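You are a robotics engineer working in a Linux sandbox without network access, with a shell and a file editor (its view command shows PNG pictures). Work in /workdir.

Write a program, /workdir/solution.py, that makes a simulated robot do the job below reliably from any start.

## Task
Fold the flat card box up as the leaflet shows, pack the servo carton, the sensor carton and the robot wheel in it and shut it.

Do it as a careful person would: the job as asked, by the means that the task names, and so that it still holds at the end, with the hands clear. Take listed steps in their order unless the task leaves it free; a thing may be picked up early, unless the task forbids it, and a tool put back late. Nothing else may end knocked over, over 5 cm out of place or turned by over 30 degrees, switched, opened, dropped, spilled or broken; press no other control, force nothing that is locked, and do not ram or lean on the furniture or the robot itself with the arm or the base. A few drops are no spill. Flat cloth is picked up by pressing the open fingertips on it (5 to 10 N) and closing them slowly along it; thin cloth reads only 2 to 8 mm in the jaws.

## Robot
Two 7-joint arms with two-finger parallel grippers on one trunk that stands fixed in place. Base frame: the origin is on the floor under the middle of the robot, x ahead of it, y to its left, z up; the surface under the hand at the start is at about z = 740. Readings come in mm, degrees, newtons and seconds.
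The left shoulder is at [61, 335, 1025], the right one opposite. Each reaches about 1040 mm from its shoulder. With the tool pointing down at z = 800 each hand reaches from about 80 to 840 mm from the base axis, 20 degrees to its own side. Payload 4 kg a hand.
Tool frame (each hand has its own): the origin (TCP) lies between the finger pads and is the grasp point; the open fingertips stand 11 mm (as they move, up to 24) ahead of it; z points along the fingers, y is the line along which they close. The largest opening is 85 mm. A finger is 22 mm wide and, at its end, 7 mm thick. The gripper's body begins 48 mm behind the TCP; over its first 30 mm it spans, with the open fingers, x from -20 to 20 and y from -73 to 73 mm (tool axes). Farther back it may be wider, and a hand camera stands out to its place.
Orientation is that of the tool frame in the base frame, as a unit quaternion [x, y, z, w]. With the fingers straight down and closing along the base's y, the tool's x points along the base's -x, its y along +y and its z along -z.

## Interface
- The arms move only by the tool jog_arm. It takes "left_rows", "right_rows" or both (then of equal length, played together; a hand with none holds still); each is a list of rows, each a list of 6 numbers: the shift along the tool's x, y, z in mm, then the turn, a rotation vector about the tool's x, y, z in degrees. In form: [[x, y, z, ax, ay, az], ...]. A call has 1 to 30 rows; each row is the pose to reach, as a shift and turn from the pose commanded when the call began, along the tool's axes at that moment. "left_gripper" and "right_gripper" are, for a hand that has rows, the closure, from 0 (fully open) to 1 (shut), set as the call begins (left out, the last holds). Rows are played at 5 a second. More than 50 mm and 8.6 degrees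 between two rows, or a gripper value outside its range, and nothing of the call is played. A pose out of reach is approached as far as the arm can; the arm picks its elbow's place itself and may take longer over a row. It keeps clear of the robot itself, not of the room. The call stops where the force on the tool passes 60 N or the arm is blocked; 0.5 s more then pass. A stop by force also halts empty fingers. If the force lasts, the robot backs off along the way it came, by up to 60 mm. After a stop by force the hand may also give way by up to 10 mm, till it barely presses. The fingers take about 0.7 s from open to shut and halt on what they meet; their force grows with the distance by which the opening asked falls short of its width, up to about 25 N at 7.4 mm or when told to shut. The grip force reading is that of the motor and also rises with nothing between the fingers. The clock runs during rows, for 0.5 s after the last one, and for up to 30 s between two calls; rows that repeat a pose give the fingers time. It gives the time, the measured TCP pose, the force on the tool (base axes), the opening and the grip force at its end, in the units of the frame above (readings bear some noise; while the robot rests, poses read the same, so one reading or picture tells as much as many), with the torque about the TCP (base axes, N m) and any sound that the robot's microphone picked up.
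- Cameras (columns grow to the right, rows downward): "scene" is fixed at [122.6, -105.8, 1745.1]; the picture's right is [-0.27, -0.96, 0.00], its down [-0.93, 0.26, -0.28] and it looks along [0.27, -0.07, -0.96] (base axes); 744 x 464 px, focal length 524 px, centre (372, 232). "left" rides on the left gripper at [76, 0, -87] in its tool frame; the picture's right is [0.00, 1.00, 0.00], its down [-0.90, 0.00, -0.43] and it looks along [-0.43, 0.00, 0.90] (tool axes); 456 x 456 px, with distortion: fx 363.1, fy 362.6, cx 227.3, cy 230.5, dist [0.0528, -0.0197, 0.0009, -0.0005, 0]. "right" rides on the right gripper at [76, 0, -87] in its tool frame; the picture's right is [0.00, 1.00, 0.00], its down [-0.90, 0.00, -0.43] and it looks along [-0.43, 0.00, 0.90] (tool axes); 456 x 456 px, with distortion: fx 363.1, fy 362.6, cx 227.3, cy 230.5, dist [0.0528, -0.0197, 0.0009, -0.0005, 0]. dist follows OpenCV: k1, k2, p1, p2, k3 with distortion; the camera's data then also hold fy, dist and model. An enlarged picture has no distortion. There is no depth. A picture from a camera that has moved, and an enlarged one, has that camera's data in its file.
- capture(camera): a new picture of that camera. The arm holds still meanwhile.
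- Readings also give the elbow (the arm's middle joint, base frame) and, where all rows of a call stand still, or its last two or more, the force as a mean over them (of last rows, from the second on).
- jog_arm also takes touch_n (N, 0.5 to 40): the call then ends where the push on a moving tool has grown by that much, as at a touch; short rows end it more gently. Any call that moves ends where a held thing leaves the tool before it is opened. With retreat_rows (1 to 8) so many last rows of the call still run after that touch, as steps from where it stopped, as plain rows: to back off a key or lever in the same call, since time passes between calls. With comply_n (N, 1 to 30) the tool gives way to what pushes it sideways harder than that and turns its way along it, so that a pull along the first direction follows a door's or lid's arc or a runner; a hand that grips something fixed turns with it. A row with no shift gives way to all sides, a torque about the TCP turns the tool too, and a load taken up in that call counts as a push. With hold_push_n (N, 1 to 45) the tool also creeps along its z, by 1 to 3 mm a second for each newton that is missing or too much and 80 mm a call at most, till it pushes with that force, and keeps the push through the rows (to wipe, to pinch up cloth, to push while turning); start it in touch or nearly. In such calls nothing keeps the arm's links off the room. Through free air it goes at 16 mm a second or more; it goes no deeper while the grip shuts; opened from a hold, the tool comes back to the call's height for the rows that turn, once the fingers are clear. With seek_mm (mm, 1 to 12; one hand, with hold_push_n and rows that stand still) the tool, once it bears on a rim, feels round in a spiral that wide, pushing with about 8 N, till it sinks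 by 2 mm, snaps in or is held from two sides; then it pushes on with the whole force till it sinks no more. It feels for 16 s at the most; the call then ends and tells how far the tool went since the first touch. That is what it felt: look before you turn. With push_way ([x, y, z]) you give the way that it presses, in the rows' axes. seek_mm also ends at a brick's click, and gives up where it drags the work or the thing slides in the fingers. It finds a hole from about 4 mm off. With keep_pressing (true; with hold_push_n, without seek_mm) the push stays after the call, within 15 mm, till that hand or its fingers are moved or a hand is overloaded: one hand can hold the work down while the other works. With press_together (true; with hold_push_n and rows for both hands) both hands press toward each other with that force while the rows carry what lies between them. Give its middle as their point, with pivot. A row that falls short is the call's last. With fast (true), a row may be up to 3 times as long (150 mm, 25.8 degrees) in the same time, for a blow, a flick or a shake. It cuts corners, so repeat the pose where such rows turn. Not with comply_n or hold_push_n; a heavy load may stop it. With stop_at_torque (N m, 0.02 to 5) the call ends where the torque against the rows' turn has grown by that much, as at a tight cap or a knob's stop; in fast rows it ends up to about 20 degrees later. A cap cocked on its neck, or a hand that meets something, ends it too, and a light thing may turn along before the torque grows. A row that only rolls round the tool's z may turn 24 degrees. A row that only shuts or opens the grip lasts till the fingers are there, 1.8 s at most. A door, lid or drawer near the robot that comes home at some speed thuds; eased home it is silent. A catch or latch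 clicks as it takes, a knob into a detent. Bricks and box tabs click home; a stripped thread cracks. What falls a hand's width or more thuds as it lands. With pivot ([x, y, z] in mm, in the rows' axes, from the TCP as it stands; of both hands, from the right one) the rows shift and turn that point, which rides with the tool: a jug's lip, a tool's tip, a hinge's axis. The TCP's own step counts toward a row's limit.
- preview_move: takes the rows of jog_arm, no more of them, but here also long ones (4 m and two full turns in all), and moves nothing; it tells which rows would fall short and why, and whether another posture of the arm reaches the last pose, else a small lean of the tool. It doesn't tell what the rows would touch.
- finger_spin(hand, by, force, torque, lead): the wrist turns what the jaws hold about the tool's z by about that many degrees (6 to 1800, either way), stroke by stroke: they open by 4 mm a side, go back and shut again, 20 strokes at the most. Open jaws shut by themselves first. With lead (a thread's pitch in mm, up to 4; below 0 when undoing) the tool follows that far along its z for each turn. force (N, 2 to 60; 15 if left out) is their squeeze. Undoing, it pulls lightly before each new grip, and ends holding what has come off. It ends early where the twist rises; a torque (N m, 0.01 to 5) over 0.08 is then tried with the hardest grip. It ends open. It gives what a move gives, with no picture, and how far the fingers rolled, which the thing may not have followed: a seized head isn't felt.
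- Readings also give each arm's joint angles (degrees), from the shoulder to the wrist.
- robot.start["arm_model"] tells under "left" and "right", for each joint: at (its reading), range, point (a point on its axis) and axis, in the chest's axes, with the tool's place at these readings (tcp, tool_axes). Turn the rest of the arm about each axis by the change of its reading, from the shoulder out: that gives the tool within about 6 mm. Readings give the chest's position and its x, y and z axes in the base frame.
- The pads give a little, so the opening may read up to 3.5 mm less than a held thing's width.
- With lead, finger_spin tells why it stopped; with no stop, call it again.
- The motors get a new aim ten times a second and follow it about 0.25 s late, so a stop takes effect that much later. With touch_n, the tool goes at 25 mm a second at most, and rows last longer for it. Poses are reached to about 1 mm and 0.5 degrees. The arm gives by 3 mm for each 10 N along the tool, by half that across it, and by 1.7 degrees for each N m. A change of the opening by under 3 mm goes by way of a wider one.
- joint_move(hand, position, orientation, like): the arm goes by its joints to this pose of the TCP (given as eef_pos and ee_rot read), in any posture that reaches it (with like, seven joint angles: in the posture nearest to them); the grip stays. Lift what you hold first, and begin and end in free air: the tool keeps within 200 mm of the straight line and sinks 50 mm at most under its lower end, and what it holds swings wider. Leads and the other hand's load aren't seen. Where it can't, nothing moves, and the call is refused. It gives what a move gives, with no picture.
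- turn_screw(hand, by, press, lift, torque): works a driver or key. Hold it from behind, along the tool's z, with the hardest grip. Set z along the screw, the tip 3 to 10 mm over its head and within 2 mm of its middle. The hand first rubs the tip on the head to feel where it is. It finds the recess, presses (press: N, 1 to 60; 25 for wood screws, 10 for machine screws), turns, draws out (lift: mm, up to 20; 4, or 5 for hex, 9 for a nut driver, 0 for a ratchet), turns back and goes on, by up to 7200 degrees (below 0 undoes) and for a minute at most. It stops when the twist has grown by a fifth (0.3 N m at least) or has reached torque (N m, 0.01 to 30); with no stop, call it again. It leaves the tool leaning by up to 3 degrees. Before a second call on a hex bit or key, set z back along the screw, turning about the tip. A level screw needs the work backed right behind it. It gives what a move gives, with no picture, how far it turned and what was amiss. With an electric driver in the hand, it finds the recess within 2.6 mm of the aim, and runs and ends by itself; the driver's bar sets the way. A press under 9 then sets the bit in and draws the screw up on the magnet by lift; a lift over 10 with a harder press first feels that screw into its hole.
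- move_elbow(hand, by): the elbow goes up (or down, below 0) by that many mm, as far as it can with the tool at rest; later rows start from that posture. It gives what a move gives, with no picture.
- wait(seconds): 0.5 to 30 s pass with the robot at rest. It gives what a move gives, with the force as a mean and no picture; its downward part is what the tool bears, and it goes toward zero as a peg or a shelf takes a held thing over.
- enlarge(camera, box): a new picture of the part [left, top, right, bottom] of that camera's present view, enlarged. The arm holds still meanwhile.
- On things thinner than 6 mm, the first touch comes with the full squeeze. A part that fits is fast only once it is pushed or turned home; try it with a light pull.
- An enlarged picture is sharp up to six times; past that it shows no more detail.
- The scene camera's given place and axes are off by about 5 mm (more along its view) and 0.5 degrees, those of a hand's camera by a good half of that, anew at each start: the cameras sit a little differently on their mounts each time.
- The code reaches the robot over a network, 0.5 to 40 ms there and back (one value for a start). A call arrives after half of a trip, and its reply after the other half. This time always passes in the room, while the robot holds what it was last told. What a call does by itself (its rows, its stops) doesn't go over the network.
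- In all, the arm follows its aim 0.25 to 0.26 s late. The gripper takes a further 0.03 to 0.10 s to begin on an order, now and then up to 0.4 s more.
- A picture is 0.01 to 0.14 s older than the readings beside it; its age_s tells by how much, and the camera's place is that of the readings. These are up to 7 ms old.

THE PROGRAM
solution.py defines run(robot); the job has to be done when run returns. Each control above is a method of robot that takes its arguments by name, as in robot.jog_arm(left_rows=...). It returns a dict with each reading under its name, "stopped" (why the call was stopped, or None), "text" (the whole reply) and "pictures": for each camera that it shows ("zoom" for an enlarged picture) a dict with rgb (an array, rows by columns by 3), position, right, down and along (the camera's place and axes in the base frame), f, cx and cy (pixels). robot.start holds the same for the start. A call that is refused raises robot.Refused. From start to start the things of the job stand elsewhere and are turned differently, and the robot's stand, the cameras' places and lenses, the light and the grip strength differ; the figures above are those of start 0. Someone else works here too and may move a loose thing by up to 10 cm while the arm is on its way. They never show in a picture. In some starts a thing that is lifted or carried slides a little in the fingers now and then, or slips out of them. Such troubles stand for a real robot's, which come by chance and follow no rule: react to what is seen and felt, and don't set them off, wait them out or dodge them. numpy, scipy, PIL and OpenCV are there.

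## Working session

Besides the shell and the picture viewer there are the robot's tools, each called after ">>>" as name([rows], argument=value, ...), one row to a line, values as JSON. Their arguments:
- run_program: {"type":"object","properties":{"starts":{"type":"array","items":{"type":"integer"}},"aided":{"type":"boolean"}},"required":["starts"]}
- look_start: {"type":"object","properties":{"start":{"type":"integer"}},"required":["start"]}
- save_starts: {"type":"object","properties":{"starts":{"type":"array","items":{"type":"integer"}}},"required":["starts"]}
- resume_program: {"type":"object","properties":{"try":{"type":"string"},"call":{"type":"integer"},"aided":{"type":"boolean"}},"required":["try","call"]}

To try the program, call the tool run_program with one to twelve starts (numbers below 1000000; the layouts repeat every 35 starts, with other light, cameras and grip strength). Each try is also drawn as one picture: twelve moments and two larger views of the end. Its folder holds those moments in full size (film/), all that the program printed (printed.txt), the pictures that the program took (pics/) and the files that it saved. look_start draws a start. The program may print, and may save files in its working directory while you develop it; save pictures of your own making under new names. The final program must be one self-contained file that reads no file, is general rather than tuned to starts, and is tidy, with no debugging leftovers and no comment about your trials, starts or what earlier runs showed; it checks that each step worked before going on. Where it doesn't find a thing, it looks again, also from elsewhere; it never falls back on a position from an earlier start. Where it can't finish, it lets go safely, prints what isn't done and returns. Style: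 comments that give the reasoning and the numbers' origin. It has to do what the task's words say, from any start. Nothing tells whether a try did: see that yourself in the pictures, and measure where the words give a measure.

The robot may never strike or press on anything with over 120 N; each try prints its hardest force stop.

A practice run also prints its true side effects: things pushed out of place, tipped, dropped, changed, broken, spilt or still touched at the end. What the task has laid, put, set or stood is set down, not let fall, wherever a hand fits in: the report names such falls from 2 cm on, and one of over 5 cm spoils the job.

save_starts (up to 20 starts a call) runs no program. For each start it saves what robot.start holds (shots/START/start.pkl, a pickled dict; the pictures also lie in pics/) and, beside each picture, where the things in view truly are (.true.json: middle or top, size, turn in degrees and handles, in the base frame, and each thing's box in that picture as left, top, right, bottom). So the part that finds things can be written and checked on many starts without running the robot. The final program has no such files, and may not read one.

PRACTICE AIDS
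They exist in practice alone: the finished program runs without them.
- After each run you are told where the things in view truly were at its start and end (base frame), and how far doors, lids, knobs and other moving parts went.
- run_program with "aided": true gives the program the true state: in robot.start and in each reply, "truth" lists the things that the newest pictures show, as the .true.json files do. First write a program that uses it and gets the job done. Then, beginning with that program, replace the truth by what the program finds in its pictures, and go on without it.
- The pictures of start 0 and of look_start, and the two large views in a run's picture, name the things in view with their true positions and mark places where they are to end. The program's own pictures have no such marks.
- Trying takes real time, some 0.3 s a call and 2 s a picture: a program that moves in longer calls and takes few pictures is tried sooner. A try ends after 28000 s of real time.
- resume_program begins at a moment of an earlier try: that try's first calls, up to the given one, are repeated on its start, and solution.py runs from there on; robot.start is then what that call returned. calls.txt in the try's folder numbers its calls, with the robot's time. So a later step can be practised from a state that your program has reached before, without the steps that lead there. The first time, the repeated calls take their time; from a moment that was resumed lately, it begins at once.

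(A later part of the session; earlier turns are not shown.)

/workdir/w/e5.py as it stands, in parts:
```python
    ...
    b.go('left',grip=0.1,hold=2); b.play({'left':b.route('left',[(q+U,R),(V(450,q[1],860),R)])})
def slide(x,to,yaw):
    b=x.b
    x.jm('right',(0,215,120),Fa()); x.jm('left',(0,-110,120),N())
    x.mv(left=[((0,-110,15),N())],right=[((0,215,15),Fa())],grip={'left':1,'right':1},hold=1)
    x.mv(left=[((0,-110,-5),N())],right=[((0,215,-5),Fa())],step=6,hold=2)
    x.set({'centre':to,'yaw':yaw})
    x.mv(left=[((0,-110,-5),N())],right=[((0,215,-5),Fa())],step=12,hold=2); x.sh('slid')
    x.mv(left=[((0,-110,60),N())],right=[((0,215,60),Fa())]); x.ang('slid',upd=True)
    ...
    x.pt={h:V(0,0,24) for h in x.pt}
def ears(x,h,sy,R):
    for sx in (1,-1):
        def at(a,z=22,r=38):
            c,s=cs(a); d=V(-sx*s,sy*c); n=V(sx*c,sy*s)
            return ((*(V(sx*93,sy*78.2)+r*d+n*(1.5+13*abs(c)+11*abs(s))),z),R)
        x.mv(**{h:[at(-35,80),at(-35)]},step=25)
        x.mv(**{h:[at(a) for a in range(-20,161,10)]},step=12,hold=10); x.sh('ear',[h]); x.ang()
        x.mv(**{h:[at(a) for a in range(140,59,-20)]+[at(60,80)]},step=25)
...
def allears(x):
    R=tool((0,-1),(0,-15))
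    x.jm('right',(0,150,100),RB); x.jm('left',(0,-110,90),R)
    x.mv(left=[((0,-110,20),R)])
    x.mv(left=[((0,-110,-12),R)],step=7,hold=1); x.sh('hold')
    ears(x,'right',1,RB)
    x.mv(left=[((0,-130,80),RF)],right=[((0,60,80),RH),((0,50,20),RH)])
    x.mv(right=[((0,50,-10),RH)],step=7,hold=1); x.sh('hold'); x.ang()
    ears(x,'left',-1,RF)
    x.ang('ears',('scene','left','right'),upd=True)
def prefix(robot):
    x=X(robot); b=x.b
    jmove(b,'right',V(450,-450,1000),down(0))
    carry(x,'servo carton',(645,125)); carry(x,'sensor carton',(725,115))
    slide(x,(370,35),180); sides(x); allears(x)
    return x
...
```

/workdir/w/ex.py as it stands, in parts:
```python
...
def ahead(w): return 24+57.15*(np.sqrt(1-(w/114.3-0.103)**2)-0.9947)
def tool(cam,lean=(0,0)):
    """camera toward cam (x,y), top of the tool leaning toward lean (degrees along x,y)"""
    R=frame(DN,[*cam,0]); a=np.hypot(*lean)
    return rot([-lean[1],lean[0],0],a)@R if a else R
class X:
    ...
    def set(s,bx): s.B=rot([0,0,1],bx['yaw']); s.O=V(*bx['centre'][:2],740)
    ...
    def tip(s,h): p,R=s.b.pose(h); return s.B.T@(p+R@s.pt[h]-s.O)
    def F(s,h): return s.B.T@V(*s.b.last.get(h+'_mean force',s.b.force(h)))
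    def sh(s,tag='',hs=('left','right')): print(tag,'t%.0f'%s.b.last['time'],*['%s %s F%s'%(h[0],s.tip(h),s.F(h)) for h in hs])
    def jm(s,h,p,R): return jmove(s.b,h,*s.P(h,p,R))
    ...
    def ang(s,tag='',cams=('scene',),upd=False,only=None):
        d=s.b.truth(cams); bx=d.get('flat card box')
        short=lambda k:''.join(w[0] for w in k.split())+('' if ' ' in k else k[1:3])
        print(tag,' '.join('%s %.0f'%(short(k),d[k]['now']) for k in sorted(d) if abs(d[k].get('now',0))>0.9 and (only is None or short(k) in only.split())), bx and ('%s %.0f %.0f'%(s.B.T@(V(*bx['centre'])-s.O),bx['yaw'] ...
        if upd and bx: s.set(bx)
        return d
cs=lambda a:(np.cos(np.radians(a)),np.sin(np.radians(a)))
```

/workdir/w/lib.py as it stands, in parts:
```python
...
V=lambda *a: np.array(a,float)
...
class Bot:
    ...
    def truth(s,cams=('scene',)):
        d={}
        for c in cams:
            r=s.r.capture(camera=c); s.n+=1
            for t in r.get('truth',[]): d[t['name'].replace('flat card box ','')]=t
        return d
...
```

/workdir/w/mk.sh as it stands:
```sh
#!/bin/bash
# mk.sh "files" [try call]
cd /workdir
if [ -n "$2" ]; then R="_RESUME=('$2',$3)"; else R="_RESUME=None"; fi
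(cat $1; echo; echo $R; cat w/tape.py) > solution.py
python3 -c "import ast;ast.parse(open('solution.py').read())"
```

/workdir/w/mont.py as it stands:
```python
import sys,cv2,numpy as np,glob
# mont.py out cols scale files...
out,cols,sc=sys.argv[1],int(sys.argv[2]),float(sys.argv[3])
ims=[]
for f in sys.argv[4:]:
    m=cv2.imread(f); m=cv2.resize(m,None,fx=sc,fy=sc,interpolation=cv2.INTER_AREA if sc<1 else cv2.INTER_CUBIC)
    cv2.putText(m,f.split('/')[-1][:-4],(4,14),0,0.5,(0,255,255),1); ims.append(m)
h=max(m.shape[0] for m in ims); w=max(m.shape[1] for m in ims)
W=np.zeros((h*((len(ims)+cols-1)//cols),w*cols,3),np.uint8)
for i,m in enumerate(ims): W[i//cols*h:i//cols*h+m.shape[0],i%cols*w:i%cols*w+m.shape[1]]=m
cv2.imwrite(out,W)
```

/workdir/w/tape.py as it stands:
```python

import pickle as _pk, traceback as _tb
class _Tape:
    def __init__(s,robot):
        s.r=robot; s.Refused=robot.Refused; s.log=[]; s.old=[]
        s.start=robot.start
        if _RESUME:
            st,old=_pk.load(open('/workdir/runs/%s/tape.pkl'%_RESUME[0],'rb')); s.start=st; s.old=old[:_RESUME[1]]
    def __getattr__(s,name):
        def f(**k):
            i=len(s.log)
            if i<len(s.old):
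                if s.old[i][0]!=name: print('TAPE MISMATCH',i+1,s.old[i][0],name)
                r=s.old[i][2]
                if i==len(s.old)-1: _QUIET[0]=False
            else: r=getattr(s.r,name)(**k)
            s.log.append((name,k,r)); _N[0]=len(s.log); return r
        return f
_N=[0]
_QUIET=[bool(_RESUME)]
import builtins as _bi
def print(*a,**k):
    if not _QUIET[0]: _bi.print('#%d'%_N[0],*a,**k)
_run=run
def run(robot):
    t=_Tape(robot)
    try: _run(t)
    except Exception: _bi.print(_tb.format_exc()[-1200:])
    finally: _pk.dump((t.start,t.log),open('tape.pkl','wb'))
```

```bash
cd /workdir
python3 - <<'E'
s=open('w/e5.py').read()
a=s.index("def slide"); e=s.index("def ears")
s=s[:a]+'''NEAR=tool((1,0)); FAR=tool((-1,0))
def slide(x,to,yaw):
    b=x.b
    x.jm('right',(0,215,60),FAR); x.jm('left',(0,-110,60),NEAR)
    x.mv(left=[((0,-110,12),NEAR)],right=[((0,215,12),FAR)],grip={'left':1,'right':1},hold=1)
    x.mv(left=[((0,-110,-5),NEAR)],right=[((0,215,-5),FAR)],step=6,hold=1)
    x.set({'centre':to,'yaw':yaw})
    x.mv(left=[((0,-110,-5),NEAR)],right=[((0,215,-5),FAR)],step=6,hold=2); x.sh('slid')
    x.mv(left=[((0,-110,75),NEAR)],right=[((0,215,75),FAR)]); x.ang('slid',upd=True)
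def press(x,h,xy,R,F=35):
    x.pt[h]=V(0,0,24); z=-12
    x.mv(**{h:[((*xy,14),R)]})
    for i in range(3):
        x.mv(**{h:[((*xy,z),R)]},step=7,hold=2); f=x.F(h)[2]
        if abs(f-F)<5: break
        z-=np.clip((F-f)*0.5,-8,8)
    x.sh('press %.0f'%z,[h])
def fold(x,h,hinge,u,L,over,zo=24,H=14,dwell=20):
    u=V(*u); hinge=V(*hinge); x.pt[h]=V(-11,0,24); U=V(*u,0)
    def at(e,z,l=0): return ((*(hinge+u*e),z),tool(u,u*l))
    def mv(pts,**k): return x.mv(**{h:[at(*p) for p in pts]},**k)
    mv([(L+6,75),(L+6,8)],hold=1); pre=12
    mv([(L+6,-2),(L-pre,-2)],step=5,hold=2)
    for i in range(3):
        f=x.F(h)@U; x.sh('sq %.1f'%pre)
        if f>H-2: break
        pre+=np.clip((H-f)*0.9,0,6); mv([(L-pre,-2)],hold=2)
    shift=(x.tip(h)[:2]-hinge)@u-L
    mv([(L*cs(a)[0]-pre,L*cs(a)[1]) for a in (4,10,20,30)]+[(L*cs(40)[0]-pre+2,L*cs(40)[1])],step=3,hold=2); x.sh('up'); x.ang()
    hinge=hinge+u*shift
    mv([(L*cs(25)[0],L*cs(25)[1]),(L+6,12),(L+6,3),(L-6,3)],step=7)
    mv([(L*cs(a)[0]-6,L*cs(a)[1]-10,l) for a,l in((25,2),(35,5),(45,10))]+[(0,zo,10)],step=5,hold=1); x.sh('90'); x.ang()
    c,s=cs(over); r=L-8
    mv([(r*cs(a)[0]+1.5*cs(a)[1]-2,min(1.5+r*cs(a)[1]-1.5*cs(a)[0],zo+(a-90)/3),10) for a in np.linspace(100,over,6)],step=6,hold=dwell); x.sh('over'); x.ang()
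    mv([(0,zo+8,10),(25,zo+8,10),(25,75,0)],step=15); x.ang('rel',upd=True)
def sides(x):
    x.mv(left=[((160,0,75),NEAR)],right=[((-60,0,75),FAR)]); press(x,'right',(-60,0),FAR)
    fold(x,'left',(91.5,0),(1,0),53.2,143)
    x.pt['left']=V(0,0,24); x.mv(left=[((60,0,75),NEAR)],right=[((-60,0,75),FAR)]); press(x,'left',(60,0),NEAR)
    fold(x,'right',(-91.5,0),(-1,0),53.2,143)
    x.mv(left=[((60,0,75),NEAR)])
    x.pt={h:V(0,0,24) for h in x.pt}
'''+s[e:]
s=s.replace("x.mv(left=[((0,-110,-12),R)],step=7,hold=1); x.sh('hold')","press(x,'left',(0,-110),R,25)").replace("x.mv(right=[((0,50,-10),RH)],step=7,hold=1); x.sh('hold'); x.ang()","press(x,'right',(0,50),RH)").replace("    x.mv(left=[((0,-110,20),R)])\n","").replace(",((0,50,20),RH)])","])")
s=s.replace("slide(x,(370,35),180)","slide(x,(370,40),180)")
open('w/e5.py','w').write(s)
s=open('w/ex.py').read()
s=s.replace("        d=s.b.truth(cams); bx=d.get('flat card box')\n","        d=s.b.truth(cams); bx=d.get('flat card box')\n")
open('w/ex.py','w').write(s)
E
w/mk.sh "w/lib.py w/ex.py w/e5.py"
```

```text
(no output)
```

>>> run_program(starts=[2], aided=true)

```text
start 2: the program ran to its end; ended at 209 s after 84 calls; force stops 0; side effects: kit servo on the floor; kit box is still touched; picture: runs/026_start2/film.png
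truly, at the start (base frame, mm): flat card box middle [425.0, -216.0, 741.0], turned -177.0 degrees; servo carton middle [411.0, 88.0, 752.0], turned 141.0 degrees; flat card box inside top [425.0, -217.0, 743.0], turned -177.0 degrees; sensor carton middle [248.0, -61.0, 750.0], turned -115.0 degrees; robot wheel middle [561.0, 141.0, 750.0], turned 131.0 degrees; flat card box left side middle [543.0, -210.0, 741.0], turned to 0.0 degrees (shut 90.0, open 0.0); box leaflet middle [697.0, -174.0, 873.0], turned -86.0 degrees; flat card box left back ear middle [548.0, -317.0, 741.0], turned to 0.0 degrees (shut 90.0, open 0.0); flat card box back wall middle [430.0, -324.0, 741.0], turned to -0.0 degrees (shut 90.0, open 0.0); flat card box left front ear middle [538.0, -103.0, 741.0], turned to -0.0 degrees (shut 90.0, open 0.0); flat card box front wall middle [420.0, -107.0, 741.0], turned to -0.0 degrees (shut 90.0, open 0.0); flat card box wall top middle [419.0, -78.0, 741.0], turned to -0.0 degrees (shut 90.0, open 0.0); flat card box right side middle [307.0, -221.0, 741.0], turned to 0.0 degrees (shut 90.0, open 0.0); flat card box lid middle [435.0, -427.0, 741.0], turned to 0.0 degrees (shut 90.0, open 0.0); flat card box left lid wing middle [543.0, -425.0, 741.0], turned to 0.0 degrees (shut 90.0, open 0.0); flat card box right back ear middle [312.0, -329.0, 741.0], turned to 0.0 degrees (shut 90.0, open 0.0)
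truly, at the end (base frame, mm): flat card box middle [386.0, 3.0, 741.0], turned -180.0 degrees; flat card box inside top [386.0, 1.0, 743.0], turned -180.0 degrees; sensor carton middle [725.0, 114.0, 750.0], turned -90.0 degrees; robot wheel middle [561.0, 141.0, 750.0], turned 131.0 degrees; flat card box back wall middle [387.0, -105.0, 742.0], turned to 0.3 degrees (shut 90.0, open 0.0); flat card box left back ear middle [458.0, -79.0, 775.0], turned to 81.1 degrees (shut 90.0, open 0.0); flat card box right back ear middle [315.0, -80.0, 775.0], turned to 81.9 degrees (shut 90.0, open 0.0); flat card box left front ear middle [457.0, 85.0, 775.0], turned to 82.5 degrees (shut 90.0, open 0.0); flat card box left side middle [485.0, 3.0, 767.0], turned to 73.9 degrees (shut 90.0, open 0.0); flat card box right side middle [287.0, 2.0, 767.0], turned to 72.9 degrees (shut 90.0, open 0.0); flat card box front wall middle [386.0, 111.0, 742.0], turned to 0.1 degrees (shut 90.0, open 0.0); flat card box wall top middle [385.0, 141.0, 742.0], turned to 1.2 degrees (shut 90.0, open 0.0); flat card box inner wall middle [385.0, 170.0, 742.0], turned to 0.3 degrees (shut 90.0, open 0.0); flat card box lid middle [388.0, -208.0, 742.0], turned to -0.4 degrees (shut 90.0, open 0.0); flat card box right front ear middle [314.0, 84.0, 775.0], turned to 82.7 degrees (shut 90.0, open 0.0); flat card box left lid wing middle [495.0, -211.0, 742.0], turned to 0.9 degrees (shut 90.0, open 0.0)
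truly, parts that move: flat card box left side turns from 90 (shut) to 0 (open) degrees: 0 at the start, 0 to 138 on the way, 73.9 at the end; flat card box left back ear turns from 90 (shut) to 0 (open) degrees: 0 at the start, -7 to 147.8 on the way, 81.1 at the end; flat card box back wall turns from 90 (shut) to 0 (open) degrees: -0 at the start, -0.7 to 0.3 on the way, 0.3 at the end; flat card box left front ear turns from 90 (shut) to 0 (open) degrees: -0 at the start, -7 to 150.1 on the way, 82.5 at the end; flat card box front wall turns from 90 (shut) to 0 (open) degrees: -0 at the start, -0.2 to 0.1 on the way, 0.1 at the end; flat card box wall top turns from 90 (shut) to 0 (open) degrees: -0 at the start, -0.3 to 1.2 on the way, 1.2 at the end; flat card box right side turns from 90 (shut) to 0 (open) degrees: 0 at the start, 0 to 137.9 on the way, 72.9 at the end; flat card box lid turns from 90 (shut) to 0 (open) degrees: 0 at the start, -0.4 to 0.5 on the way, -0.4 at the end
#4 servo carton 44.0
#5    >> ['stopped in row 9 (left hand): the held thing left the tool; the commanded pose is now the measured one']
#12 sensor carton 36.0
#22    >> ['heard: thud']
#22 slid t78 l [  -3.9 -103.5    2.5] F[-1.1  6.9 15.8] r [ -2.9 218.6   2.5] F[-1.1  6.6 21.2]
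#24 slid llw 1 [-11.  39.   2.] -180 0
#28 press -15 t85 r [-60.9  -0.1   2.3] F[ 8.2  7.7 34.7]
#30 sq 12.0 t90 l [141.3   0.7   0.1] F[14.9 -1.2 10.1] r [-64.4  -1.6   2.3] F[ 3.   5.2 31.9]
#31 up t94 l [122.2   0.6  33.8] F[ 1.9 -0.1  0.3] r [-67.4  -2.9   2.4] F[-1.6  2.5 30. ]
#32  llw 1 rs 11 [-7. -2.  1.] -180 0
#34 90 t99 l [90.2  1.3 24.3] F[5.1 0.3 2.1] r [-67.5  -2.9   2.4] F[-2.2  2.9 29.6]
#35  llw 1 rs 80 [-7. -2.  1.] -180 0
#37 over t107 l [54.1  0.5 30.9] F[ 5.8 -1.   2.6] r [-67.6  -3.    2.4] F[-1.7  2.4 29.8]
#38  llw 1 rbe -7 rs 138 [-7. -2.  1.] -180 0
#40 rel llw 1 rs 79 [-7. -2.  1.] -180 0
#43 press -12 t114 l [61.4  1.5  2.4] F[ 4.  -3.6 30.7]
#45 sq 12.0 t118 l [61.6  1.7  2.4] F[ 4.7 -3.6 31.7] r [-142.5    0.8    0.9] F[-13.9  -0.4   0.4]
#46 up t122 l [61.9  1.8  2.4] F[ 5.5 -3.2 31.4] r [-128.4    1.1   36.5] F[-8.5  1.2  2.6]
#47  llw 1 ls 44 rs 79 [2. 1. 1.] -180 0
#49 90 t128 l [61.8  1.9  2.4] F[ 6.2 -4.2 31.5] r [-94.    0.7  25.5] F[-5.4 -0.6  0.4]
#50  llw 1 ls 82 rs 79 [2. 1. 1.] -180 0
#52 over t135 l [61.8  2.   2.4] F[ 5.2 -3.1 31.5] r [-56.6  -0.1  32.6] F[-6.1  0.3  2.4]
#53  lbe -7 lfe -7 llw 1 ls 138 rs 79 [2. 1. 1.] -180 0
#55 rel llw 1 ls 79 rs 79 [2. 1. 1.] -180 0
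#61 press -5 t159 l [   1.2 -109.8    4.9] F[ 3.8 -2.1 22.8]
#63 ear t168 r [62.9 48.8 21.8] F[-0.4  0.2  0.3]
#64  ls 79 rbe 149 rs 74 wt 1 [0. 0. 2.] -180 0
#67 ear t179 r [-63.4  49.5  22.4] F[0.4 0.4 0.3]
#68  lbe 148 llw 1 ls 74 rbe 82 rs 73 wt 1 [0. 0. 2.] -180 0
#73 press -7 t186 r [-0.9 48.9  6.8] F[ 3.7  1.6 34.1]
#75 ear t196 l [ 62.5 -49.   22.4] F[-0.3 -0.1  0.5]
#76  lbe 81 ls 74 rbe 82 rfe 147 rs 73 wt 1 [-0. -1.  1.] -180 0
#79 ear t207 l [-63.4 -48.1  22.3] F[ 0.  -0.2  0.3]
#80  lbe 81 lfe 150 ls 74 rbe 82 rfe 83 rs 73 wt 1 [-0. -1.  1.] -180 0
#84 ears lbe 81 lfe 82 ls 74 rbe 82 rfe 83 rs 73 wt 1 [-0. -1.  1.] -180 0
```

```bash
cd /workdir
cat > w/e7.py <<'E'
def now(x,tag='',only=None,hs=('left',)):
    d={t['name'][14:]:t for t in x.b.last['truth'] if t['name'].startswith('flat')}
    short=lambda k:''.join(w[0] for w in k.split())+('' if ' ' in k else k[1:3])
    x.sh(tag+' '+' '.join('%s %.0f'%(short(k),d[k]['now']) for k in sorted(d) if 'now' in d[k] and (only is None or short(k) in only.split()))+' w%.0f'%x.b.last[hs[0]+'_gripper_width'],hs)
def front(x):
    b=x.b; h='left'; u=V(0,-1); hinge=V(0,-81.5); L=110.5; x.pt[h]=V(-11,0,24); on='fw wt iw ls rs lfe rfe'
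    def at(e,z,l=0): return ((*(hinge+u*e),z),tool(u,u*l))
    def mv(pts,**k): return x.mv(**{h:[at(*p) for p in pts]},**k)
    b.truth(('scene',)); pre=9
    mv([(L+6,80),(L+6,8)],hold=1)
    mv([(L+6,-1),(L-pre,-1)],step=5,hold=2); now(x,'sq',on)
    mv([(L*cs(a)[0]-pre,L*cs(a)[1]) for a in (4,10,20,30)]+[(L*cs(40)[0]-pre+2,L*cs(40)[1])],step=5,hold=2); now(x,'up',on)
    mv([(L*cs(25)[0],L*cs(25)[1]),(L+6,20),(L+6,5)],step=10); now(x,'off',on)
    mv([(L-6,5)]+[(L*cs(a)[0]-5,L*cs(a)[1]-15,l) for a,l in((20,2),(30,5),(45,10),(60,10),(75,10))]+[(0,93,5)],step=8,hold=1); now(x,'90',on)
    mv([(-15,91,0),(-28,84,0)],step=5,hold=1); now(x,'135',on)
    R=tool((-1,0)); x.pt[h]=V(0,0,24)
    x.mv(left=[((0,-62,84),R)],hold=1); now(x,'rolled',on); b.truth(('scene',))
    for w,y,z in ((52,-86,84),(52,-74,72),(52,-66,58),(52,-62,45),(46,-61,32),(34,-66,22),(22,-71,18),(0,-77,18)):
        x.pt[h]=V(0,0,ahead(max(w,10)))
        x.mv(left=[((0,y,z),R)],grip={h:1-w/85},step=5,hold=2); now(x,'w%d'%w,on)
    x.mv(left=[((0,-77,18),R)],hold=4); now(x,'held',on)
    x.mv(left=[((0,-78,18),R)],grip={h:0.6},hold=3); now(x,'open',on)
    x.mv(left=[((0,-78,100),R)]); x.ang('end',('scene','left','right'),upd=True)
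def run(robot):
    x=prefix(robot); front(x)
E
w/mk.sh "w/lib.py w/ex.py w/e5.py w/e7.py" 026_start2 84
```

```text
(no output)
```

>>> resume_program(try="026_start2", call=84, aided=true)

```text
start 2: the program ran to its end; ended at 247 s after 23 calls; force stops 0; side effects: kit servo on the floor; kit box is still touched; kit box inner is still touched; picture: runs/027_start2/film.png
truly, at the start (base frame, mm): flat card box middle [425.0, -216.0, 741.0], turned -177.0 degrees; servo carton middle [411.0, 88.0, 752.0], turned 141.0 degrees; flat card box inside top [425.0, -217.0, 743.0], turned -177.0 degrees; sensor carton middle [248.0, -61.0, 750.0], turned -115.0 degrees; robot wheel middle [561.0, 141.0, 750.0], turned 131.0 degrees; flat card box left side middle [543.0, -210.0, 741.0], turned to 0.0 degrees (shut 90.0, open 0.0); box leaflet middle [697.0, -174.0, 873.0], turned -86.0 degrees; flat card box left back ear middle [548.0, -317.0, 741.0], turned to 0.0 degrees (shut 90.0, open 0.0); flat card box back wall middle [430.0, -324.0, 741.0], turned to -0.0 degrees (shut 90.0, open 0.0); flat card box left front ear middle [538.0, -103.0, 741.0], turned to -0.0 degrees (shut 90.0, open 0.0); flat card box front wall middle [420.0, -107.0, 741.0], turned to -0.0 degrees (shut 90.0, open 0.0); flat card box wall top middle [419.0, -78.0, 741.0], turned to -0.0 degrees (shut 90.0, open 0.0); flat card box right side middle [307.0, -221.0, 741.0], turned to 0.0 degrees (shut 90.0, open 0.0); flat card box lid middle [435.0, -427.0, 741.0], turned to 0.0 degrees (shut 90.0, open 0.0); flat card box left lid wing middle [543.0, -425.0, 741.0], turned to 0.0 degrees (shut 90.0, open 0.0); flat card box right back ear middle [312.0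, -329.0, 741.0], turned to 0.0 degrees (shut 90.0, open 0.0)
truly, at the end (base frame, mm): flat card box middle [387.0, 2.0, 741.0], turned -179.0 degrees; flat card box inside top [387.0, 1.0, 743.0], turned -179.0 degrees; sensor carton middle [725.0, 114.0, 750.0], turned -90.0 degrees; robot wheel middle [561.0, 141.0, 750.0], turned 131.0 degrees; flat card box inner wall middle [386.0, 100.0, 821.0], turned to 1.5 degrees (shut 90.0, open 0.0); flat card box back wall middle [388.0, -106.0, 742.0], turned to 0.4 degrees (shut 90.0, open 0.0); flat card box left back ear middle [457.0, -80.0, 774.0], turned to 81.1 degrees (shut 90.0, open 0.0); flat card box right back ear middle [319.0, -81.0, 774.0], turned to 81.9 degrees (shut 90.0, open 0.0); flat card box wall top middle [386.0, 107.0, 792.0], turned to 40.5 degrees (shut 90.0, open 0.0); flat card box front wall middle [386.0, 96.0, 765.0], turned to 63.1 degrees (shut 90.0, open 0.0); flat card box right front ear middle [317.0, 84.0, 774.0], turned to 82.7 degrees (shut 90.0, open 0.0); flat card box left front ear middle [455.0, 85.0, 774.0], turned to 82.5 degrees (shut 90.0, open 0.0); flat card box left side middle [484.0, 3.0, 767.0], turned to 77.2 degrees (shut 90.0, open 0.0); flat card box right side middle [289.0, 2.0, 767.0], turned to 77.3 degrees (shut 90.0, open 0.0); flat card box lid middle [389.0, -209.0, 742.0], turned to -0.4 degrees (shut 90.0, open 0.0); flat card box left lid wing middle [496.0, -211.0, 742.0], turned to 0.9 degrees (shut 90.0, open 0.0)
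truly, parts that move: flat card box left side turns from 90 (shut) to 0 (open) degrees: 0 at the start, 0 to 138 on the way, 77.2 at the end; flat card box left back ear turns from 90 (shut) to 0 (open) degrees: 0 at the start, -7 to 147.8 on the way, 81.1 at the end; flat card box back wall turns from 90 (shut) to 0 (open) degrees: -0 at the start, -0.7 to 0.4 on the way, 0.4 at the end; flat card box left front ear turns from 90 (shut) to 0 (open) degrees: -0 at the start, -7 to 150.1 on the way, 82.5 at the end; flat card box front wall turns from 90 (shut) to 0 (open) degrees: -0 at the start, -0.2 to 99.1 on the way, 63.1 at the end; flat card box wall top turns from 90 (shut) to 0 (open) degrees: -0 at the start, -0.3 to 72.2 on the way, 40.5 at the end; flat card box right side turns from 90 (shut) to 0 (open) degrees: 0 at the start, 0 to 137.9 on the way, 77.3 at the end; flat card box lid turns from 90 (shut) to 0 (open) degrees: 0 at the start, -0.4 to 0.5 on the way, -0.4 at the end
#84 ears lbe 81 lfe 82 ls 74 rbe 82 rfe 83 rs 73 wt 1 [-0. -1.  1.] -180 0
#87 sq fw 0 iw 0 lfe 82 ls 74 rfe 83 rs 73 wt 1 w0 t213 l [   0.7 -192.    -0.1] F[ -1.  -14.5   1.9]
#88 up fw 27 iw 12 lfe 82 ls 74 rfe 83 rs 73 wt 19 w0 t217 l [   0.4 -160.7   71.2] F[ 0.6 -3.5  0.4]
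#89 off fw 8 iw 1 lfe 82 ls 74 rfe 83 rs 73 wt 6 w0 t220 l [   0.4 -197.9    4.1] F[ 0.1 -0.  -0.1]
#90 90 fw 83 iw 6 lfe 87 ls 74 rfe 87 rs 73 wt 13 w0 t225 l [  0.3 -81.4  93.8] F[ 0.1 -2.1  0.9]
#91 135 fw 96 iw 11 lfe 114 ls 73 rfe 112 rs 72 wt 21 w0 t227 l [ -0.4 -53.6  85.5] F[ 1.  -1.9  2.7]
#92 rolled fw 97 iw 9 lfe 116 ls 71 rfe 115 rs 70 wt 19 w0 t230 l [ -0.4 -61.3  85.4] F[-1.1 -1.7  2.6]
#94 w52 fw 98 iw 10 lfe 116 ls 69 rfe 117 rs 69 wt 20 w52 t232 l [ -0.4 -85.5  84.9] F[-0.1 -1.2  2.3]
#95 w52 fw 98 iw 13 lfe 117 ls 68 rfe 118 rs 68 wt 35 w53 t234 l [ -0.4 -73.4  74.2] F[-0.  -0.2  5.3]
#96 w52 fw 99 iw 13 lfe 124 ls 69 rfe 124 rs 69 wt 43 w56 t236 l [ -1.5 -64.7  62.5] F[-0.1  1.   6.8]
#97 w52 fw 99 iw 13 lfe 125 ls 70 rfe 125 rs 70 wt 46 w58 t237 l [ -2.5 -60.6  48.7] F[0.1 0.7 5.5]
#98 w46 fw 99 iw 14 lfe 126 ls 71 rfe 126 rs 71 wt 48 w54 t239 l [ -2.  -58.3  35.9] F[-1.1  1.2  7.7]
#99 w34 fw 94 iw 14 lfe 124 ls 75 rfe 124 rs 75 wt 60 w55 t240 l [ -1.7 -60.8  27.2] F[-1.7  3.5  8.7]
#100 w22 fw 90 iw 14 lfe 121 ls 77 rfe 121 rs 77 wt 66 w58 t242 l [ -2.  -65.3  22.6] F[-0.7  4.8  9.8]
#101 w0 fw 83 iw 14 lfe 115 ls 77 rfe 115 rs 77 wt 71 w59 t243 l [ -1.8 -72.   23.2] F[-3.   4.3 10. ]
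#102 held fw 83 iw 14 lfe 115 ls 77 rfe 115 rs 77 wt 72 w58 t244 l [ -1.8 -71.8  23.1] F[-2.6  4.2 10.2]
#103 open fw 82 iw 14 lfe 114 ls 77 rfe 114 rs 77 wt 72 w59 t246 l [ -1.6 -72.7  22.8] F[-1.3  4.5 10. ]
#107 end fw 63 iw 2 lbe 81 lfe 82 ls 77 rbe 82 rfe 83 rs 77 wt 40 [-1.  1.  1.] -179 0
```

```bash
cd /workdir; ls runs/027_start2/pics runs/027_start2/film; python3 w/mont.py w/m.png 3 0.9 $(ls runs/027_start2/pics/*.png | tail -3)
```

```text
runs/027_start2/film:
00_0s.png
01_21s.png
02_35s.png
03_53s.png
04_82s.png
05_99s.png
06_112s.png
07_143s.png
08_179s.png
09_209s.png
10_230s.png
11_247s.png

runs/027_start2/pics:
109_right.json
109_right.png
110_scene.json
110_scene.png
119_scene.json
119_scene.png
132_scene.json
132_scene.png
133_left.json
133_left.png
134_right.json
134_right.png
```

View /workdir/w/m.png

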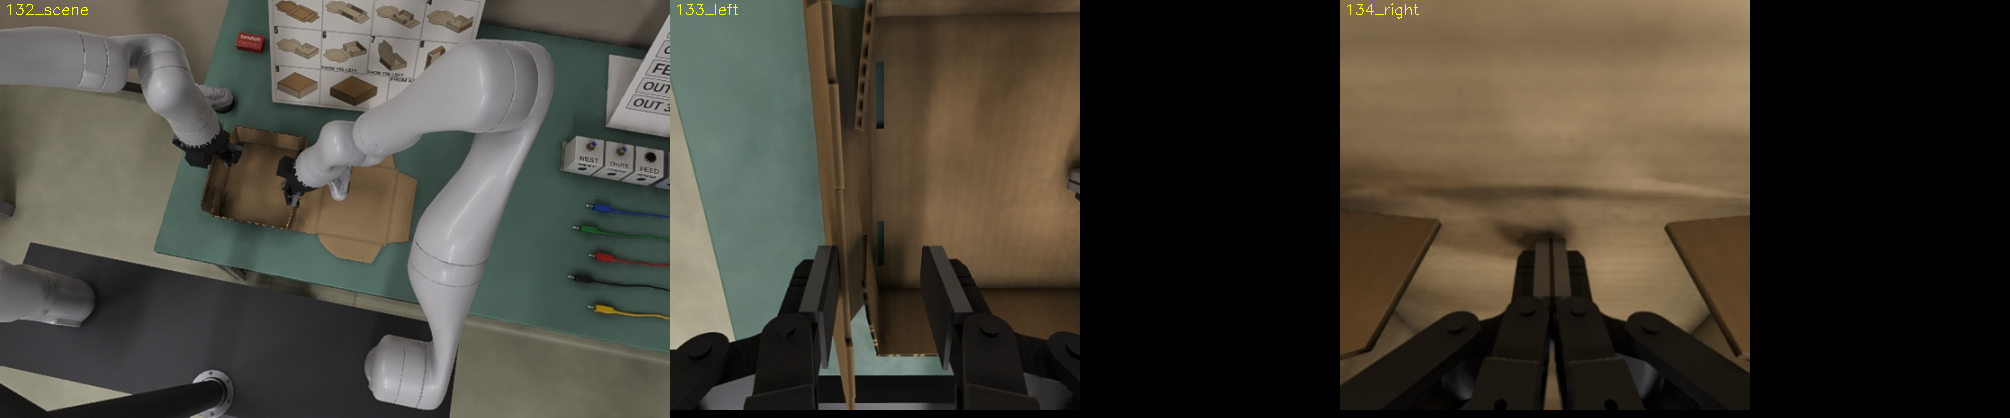

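```bash
cd /workdir
sed -n '83,92p' runs/027_start2/calls.txt
python3 - <<'E'
s=open('w/e7.py').read()
a=s.index("    mv([(-15,91,0)"); e=s.index("def run")
s=s[:a]+'''    for pts in ([(-15,91,0),(-32,86,0)],[(-42,76,0)],[(-48,66,0)],[(-52,56,0)],[(-56,46,0)],[(-56,34,0)]):
        mv(pts,step=5,hold=1); now(x,'roll',on)
    mv([(-56,34,0)],hold=10)
    mv([(-52,58,0),(-35,85,0),(5,100,0),(50,90,0)],step=12); now(x,'rel',on)
    def D(y,z,l,w):
        x.pt[h]=V(0,-w/2,ahead(max(w,10))); return ((0,y,z),tool((-1,0),(0,-l)))
    x.mv(left=[D(-160,80,20,45),D(-140,38,45,45)],grip={h:1-45/85}); b.truth(('scene',))
    for y,z,l,w in ((-100,38,45,45),(-83,40,45,45),(-82,40,30,45),(-82,40,15,45),(-82,38,0,45),(-82,28,0,45),(-82,20,0,33),(-82,18,0,21),(-77,18,0,0)):
        x.mv(left=[D(y,z,l,w)],grip={h:1-w/85},step=6,turn=5,hold=1); now(x,'l%d w%d'%(l,w),on)
    x.mv(left=[D(-77,18,0,0)],hold=4); now(x,'held',on)
    x.mv(left=[D(-78,18,0,0)],grip={h:0.6},hold=3); now(x,'open',on)
    x.mv(left=[D(-78,100,0,0)]); x.ang('end',('scene','left','right'),upd=True)
'''+s[e:]
open('w/e7.py','w').write(s)
E
w/mk.sh "w/lib.py w/ex.py w/e5.py w/e7.py" 027_start2 90
```

```text
83 208.9 s capture
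84 208.9 s capture
85 209.1 s capture
86 210.8 s jog_arm
87 212.8 s jog_arm
88 217.1 s jog_arm
89 219.6 s jog_arm
90 225.2 s jog_arm
91 227.3 s jog_arm
92 230.4 s jog_arm
```

>>> resume_program(try="027_start2", call=90, aided=true)

```text
start 2: the program ran to its end; ended at 260 s after 25 calls; force stops 2, the hardest at 72 N; side effects: kit servo on the floor; kit box is still touched; kit box inner is still touched; picture: runs/028_start2/film.png
truly, at the start (base frame, mm): flat card box middle [425.0, -216.0, 741.0], turned -177.0 degrees; servo carton middle [411.0, 88.0, 752.0], turned 141.0 degrees; flat card box inside top [425.0, -217.0, 743.0], turned -177.0 degrees; sensor carton middle [248.0, -61.0, 750.0], turned -115.0 degrees; robot wheel middle [561.0, 141.0, 750.0], turned 131.0 degrees; flat card box left side middle [543.0, -210.0, 741.0], turned to 0.0 degrees (shut 90.0, open 0.0); box leaflet middle [697.0, -174.0, 873.0], turned -86.0 degrees; flat card box left back ear middle [548.0, -317.0, 741.0], turned to 0.0 degrees (shut 90.0, open 0.0); flat card box back wall middle [430.0, -324.0, 741.0], turned to -0.0 degrees (shut 90.0, open 0.0); flat card box left front ear middle [538.0, -103.0, 741.0], turned to -0.0 degrees (shut 90.0, open 0.0); flat card box front wall middle [420.0, -107.0, 741.0], turned to -0.0 degrees (shut 90.0, open 0.0); flat card box wall top middle [419.0, -78.0, 741.0], turned to -0.0 degrees (shut 90.0, open 0.0); flat card box right side middle [307.0, -221.0, 741.0], turned to 0.0 degrees (shut 90.0, open 0.0); flat card box lid middle [435.0, -427.0, 741.0], turned to 0.0 degrees (shut 90.0, open 0.0); flat card box left lid wing middle [543.0, -425.0, 741.0], turned to 0.0 degrees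 (shut 90.0, open 0.0); flat card box right back ear middle [312.0, -329.0, 741.0], turned to 0.0 degrees (shut 90.0, open 0.0)
truly, at the end (base frame, mm): flat card box middle [389.0, -2.0, 741.0], turned -180.0 degrees; flat card box inside top [389.0, -4.0, 743.0], turned -180.0 degrees; sensor carton middle [725.0, 114.0, 750.0], turned -90.0 degrees; robot wheel middle [561.0, 141.0, 750.0], turned 131.0 degrees; flat card box inner wall middle [389.0, 102.0, 819.0], turned to 22.3 degrees (shut 90.0, open 0.0); flat card box back wall middle [389.0, -111.0, 741.0], turned to 0.0 degrees (shut 90.0, open 0.0); flat card box right back ear middle [320.0, -85.0, 774.0], turned to 81.8 degrees (shut 90.0, open 0.0); flat card box wall top middle [389.0, 108.0, 790.0], turned to 23.8 degrees (shut 90.0, open 0.0); flat card box left back ear middle [458.0, -85.0, 774.0], turned to 80.9 degrees (shut 90.0, open 0.0); flat card box front wall middle [389.0, 93.0, 764.0], turned to 57.9 degrees (shut 90.0, open 0.0); flat card box right front ear middle [320.0, 79.0, 774.0], turned to 82.7 degrees (shut 90.0, open 0.0); flat card box right side middle [291.0, -3.0, 767.0], turned to 76.7 degrees (shut 90.0, open 0.0); flat card box left side middle [487.0, -2.0, 767.0], turned to 77.2 degrees (shut 90.0, open 0.0); flat card box left front ear middle [458.0, 80.0, 774.0], turned to 82.5 degrees (shut 90.0, open 0.0); flat card box lid middle [390.0, -214.0, 741.0], turned to -0.0 degrees (shut 90.0, open 0.0); flat card box right lid wing middle [282.0, -217.0, 742.0], turned to 0.7 degrees (shut 90.0, open 0.0)
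truly, parts that move: flat card box left side turns from 90 (shut) to 0 (open) degrees: 0 at the start, 0 to 77.2 on the way, 77.2 at the end; flat card box left back ear turns from 90 (shut) to 0 (open) degrees: 0 at the start, 0 to 81.1 on the way, 80.9 at the end; flat card box back wall turns from 90 (shut) to 0 (open) degrees: -0 at the start, -0 to 0.4 on the way, 0 at the end; flat card box left front ear turns from 90 (shut) to 0 (open) degrees: -0 at the start, -0 to 137.4 on the way, 82.5 at the end; flat card box front wall turns from 90 (shut) to 0 (open) degrees: -0 at the start, -0 to 101.5 on the way, 57.9 at the end; flat card box wall top turns from 90 (shut) to 0 (open) degrees: -0 at the start, -0 to 47.6 on the way, 23.8 at the end; flat card box right side turns from 90 (shut) to 0 (open) degrees: 0 at the start, 0 to 76.7 on the way, 76.7 at the end; flat card box lid turns from 90 (shut) to 0 (open) degrees: 0 at the start, -0.4 to 0 on the way, -0 at the end
#90 90 fw 83 iw 6 lfe 87 ls 74 rfe 87 rs 73 wt 13 w0 t225 l [  0.3 -81.4  93.8] F[ 0.1 -2.1  0.9]
#91 roll fw 98 iw 11 lfe 124 ls 72 rfe 123 rs 72 wt 21 w0 t228 l [ -0.6 -49.8  86.3] F[ 1.3 -3.7  2.5]
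#92 roll fw 99 iw 13 lfe 127 ls 70 rfe 129 rs 71 wt 35 w0 t229 l [ -0.7 -39.7  77.4] F[ 0.4 -2.9  3.1]
#93 roll fw 101 iw 13 lfe 131 ls 71 rfe 134 rs 71 wt 48 w0 t230 l [ -0.9 -33.8  68.8] F[-0.2 -3.3  6.2]
#94 roll fw 101 iw 18 lfe 135 ls 72 rfe 136 rs 71 wt 47 w0 t232 l [ -0.7 -32.1  65.4] F[ 3.6 -8.3 22. ]
#95 roll fw 102 iw 25 lfe 137 ls 73 rfe 138 rs 72 wt 44 w0 t233 l [ -1.1 -31.4  63.3] F[  7.  -15.7  35.4]
#96    >> ['stopped in row 4 (left hand): the force on the tool passed its limit at 64 N (the readings are from after the stop); the commanded pose is now the measured one']
#96 roll fw 100 iw 24 lfe 133 ls 72 rfe 133 rs 72 wt 44 w0 t234 l [ -2.8 -29.4  65.8] F[ 1.3 -1.7  9.2]
#97    >> ['stopped in row 3 (left hand): the force on the tool passed its limit at 72 N (the readings are from after the stop); the commanded pose is now the measured one']
#98 rel fw 57 iw 14 lfe 82 ls 72 rfe 83 rs 71 wt 23 w0 t238 l [  -1.4 -131.1   85.1] F[ 0.2  1.  -0.8]
#101 l45 w45 fw 94 iw 14 lfe 101 ls 72 rfe 101 rs 72 wt 23 w45 t244 l [  0.2 -99.1  34.9] F[-0.3 -1.1  0.5]
#102 l45 w45 fw 96 iw 18 lfe 110 ls 72 rfe 110 rs 72 wt 33 w46 t245 l [  0.3 -83.5  36.9] F[-0.1 -1.7  2. ]
#103 l30 w45 fw 98 iw 22 lfe 123 ls 72 rfe 124 rs 72 wt 42 w48 t247 l [ -0.  -82.1  40. ] F[ 0.2 -2.  11.4]
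#104 l15 w45 fw 87 iw 29 lfe 108 ls 73 rfe 109 rs 73 wt 47 w51 t249 l [ -0.  -80.2  40.5] F[0.6 1.9 7.2]
#105 l0 w45 fw 91 iw 28 lfe 110 ls 75 rfe 111 rs 74 wt 45 w53 t251 l [ -0.1 -81.8  35.6] F[-0.3  0.2  4.4]
#106 l0 w45 fw 93 iw 32 lfe 114 ls 76 rfe 115 rs 76 wt 44 w54 t252 l [ -0.3 -78.3  29.1] F[-0.2  4.3 10. ]
#107 l0 w33 fw 92 iw 37 lfe 114 ls 77 rfe 115 rs 77 wt 43 w64 t253 l [ -0.1 -78.2  21.1] F[-0.5  4.   9.3]
#108 l0 w21 fw 88 iw 40 lfe 109 ls 77 rfe 111 rs 76 wt 44 w68 t255 l [ -0.4 -77.7  19. ] F[-0.6  3.8 10.4]
#109 l0 w0 fw 85 iw 43 lfe 104 ls 77 rfe 106 rs 76 wt 44 w71 t256 l [  0.  -72.6  18.4] F[ 0.8  4.5 10.4]
#110 held fw 84 iw 44 lfe 104 ls 77 rfe 105 rs 77 wt 44 w71 t257 l [  0.  -73.   18.1] F[ 1.1  4.3 10. ]
#111 open fw 83 iw 45 lfe 103 ls 77 rfe 104 rs 77 wt 44 w70 t258 l [ -0.2 -73.5  18.2] F[0.8 3.8 9.5]
#115 end fw 58 iw 22 lbe 81 lfe 82 ls 77 rbe 82 rfe 83 rs 77 wt 24 [-3.  5.  1.] -180 0
```

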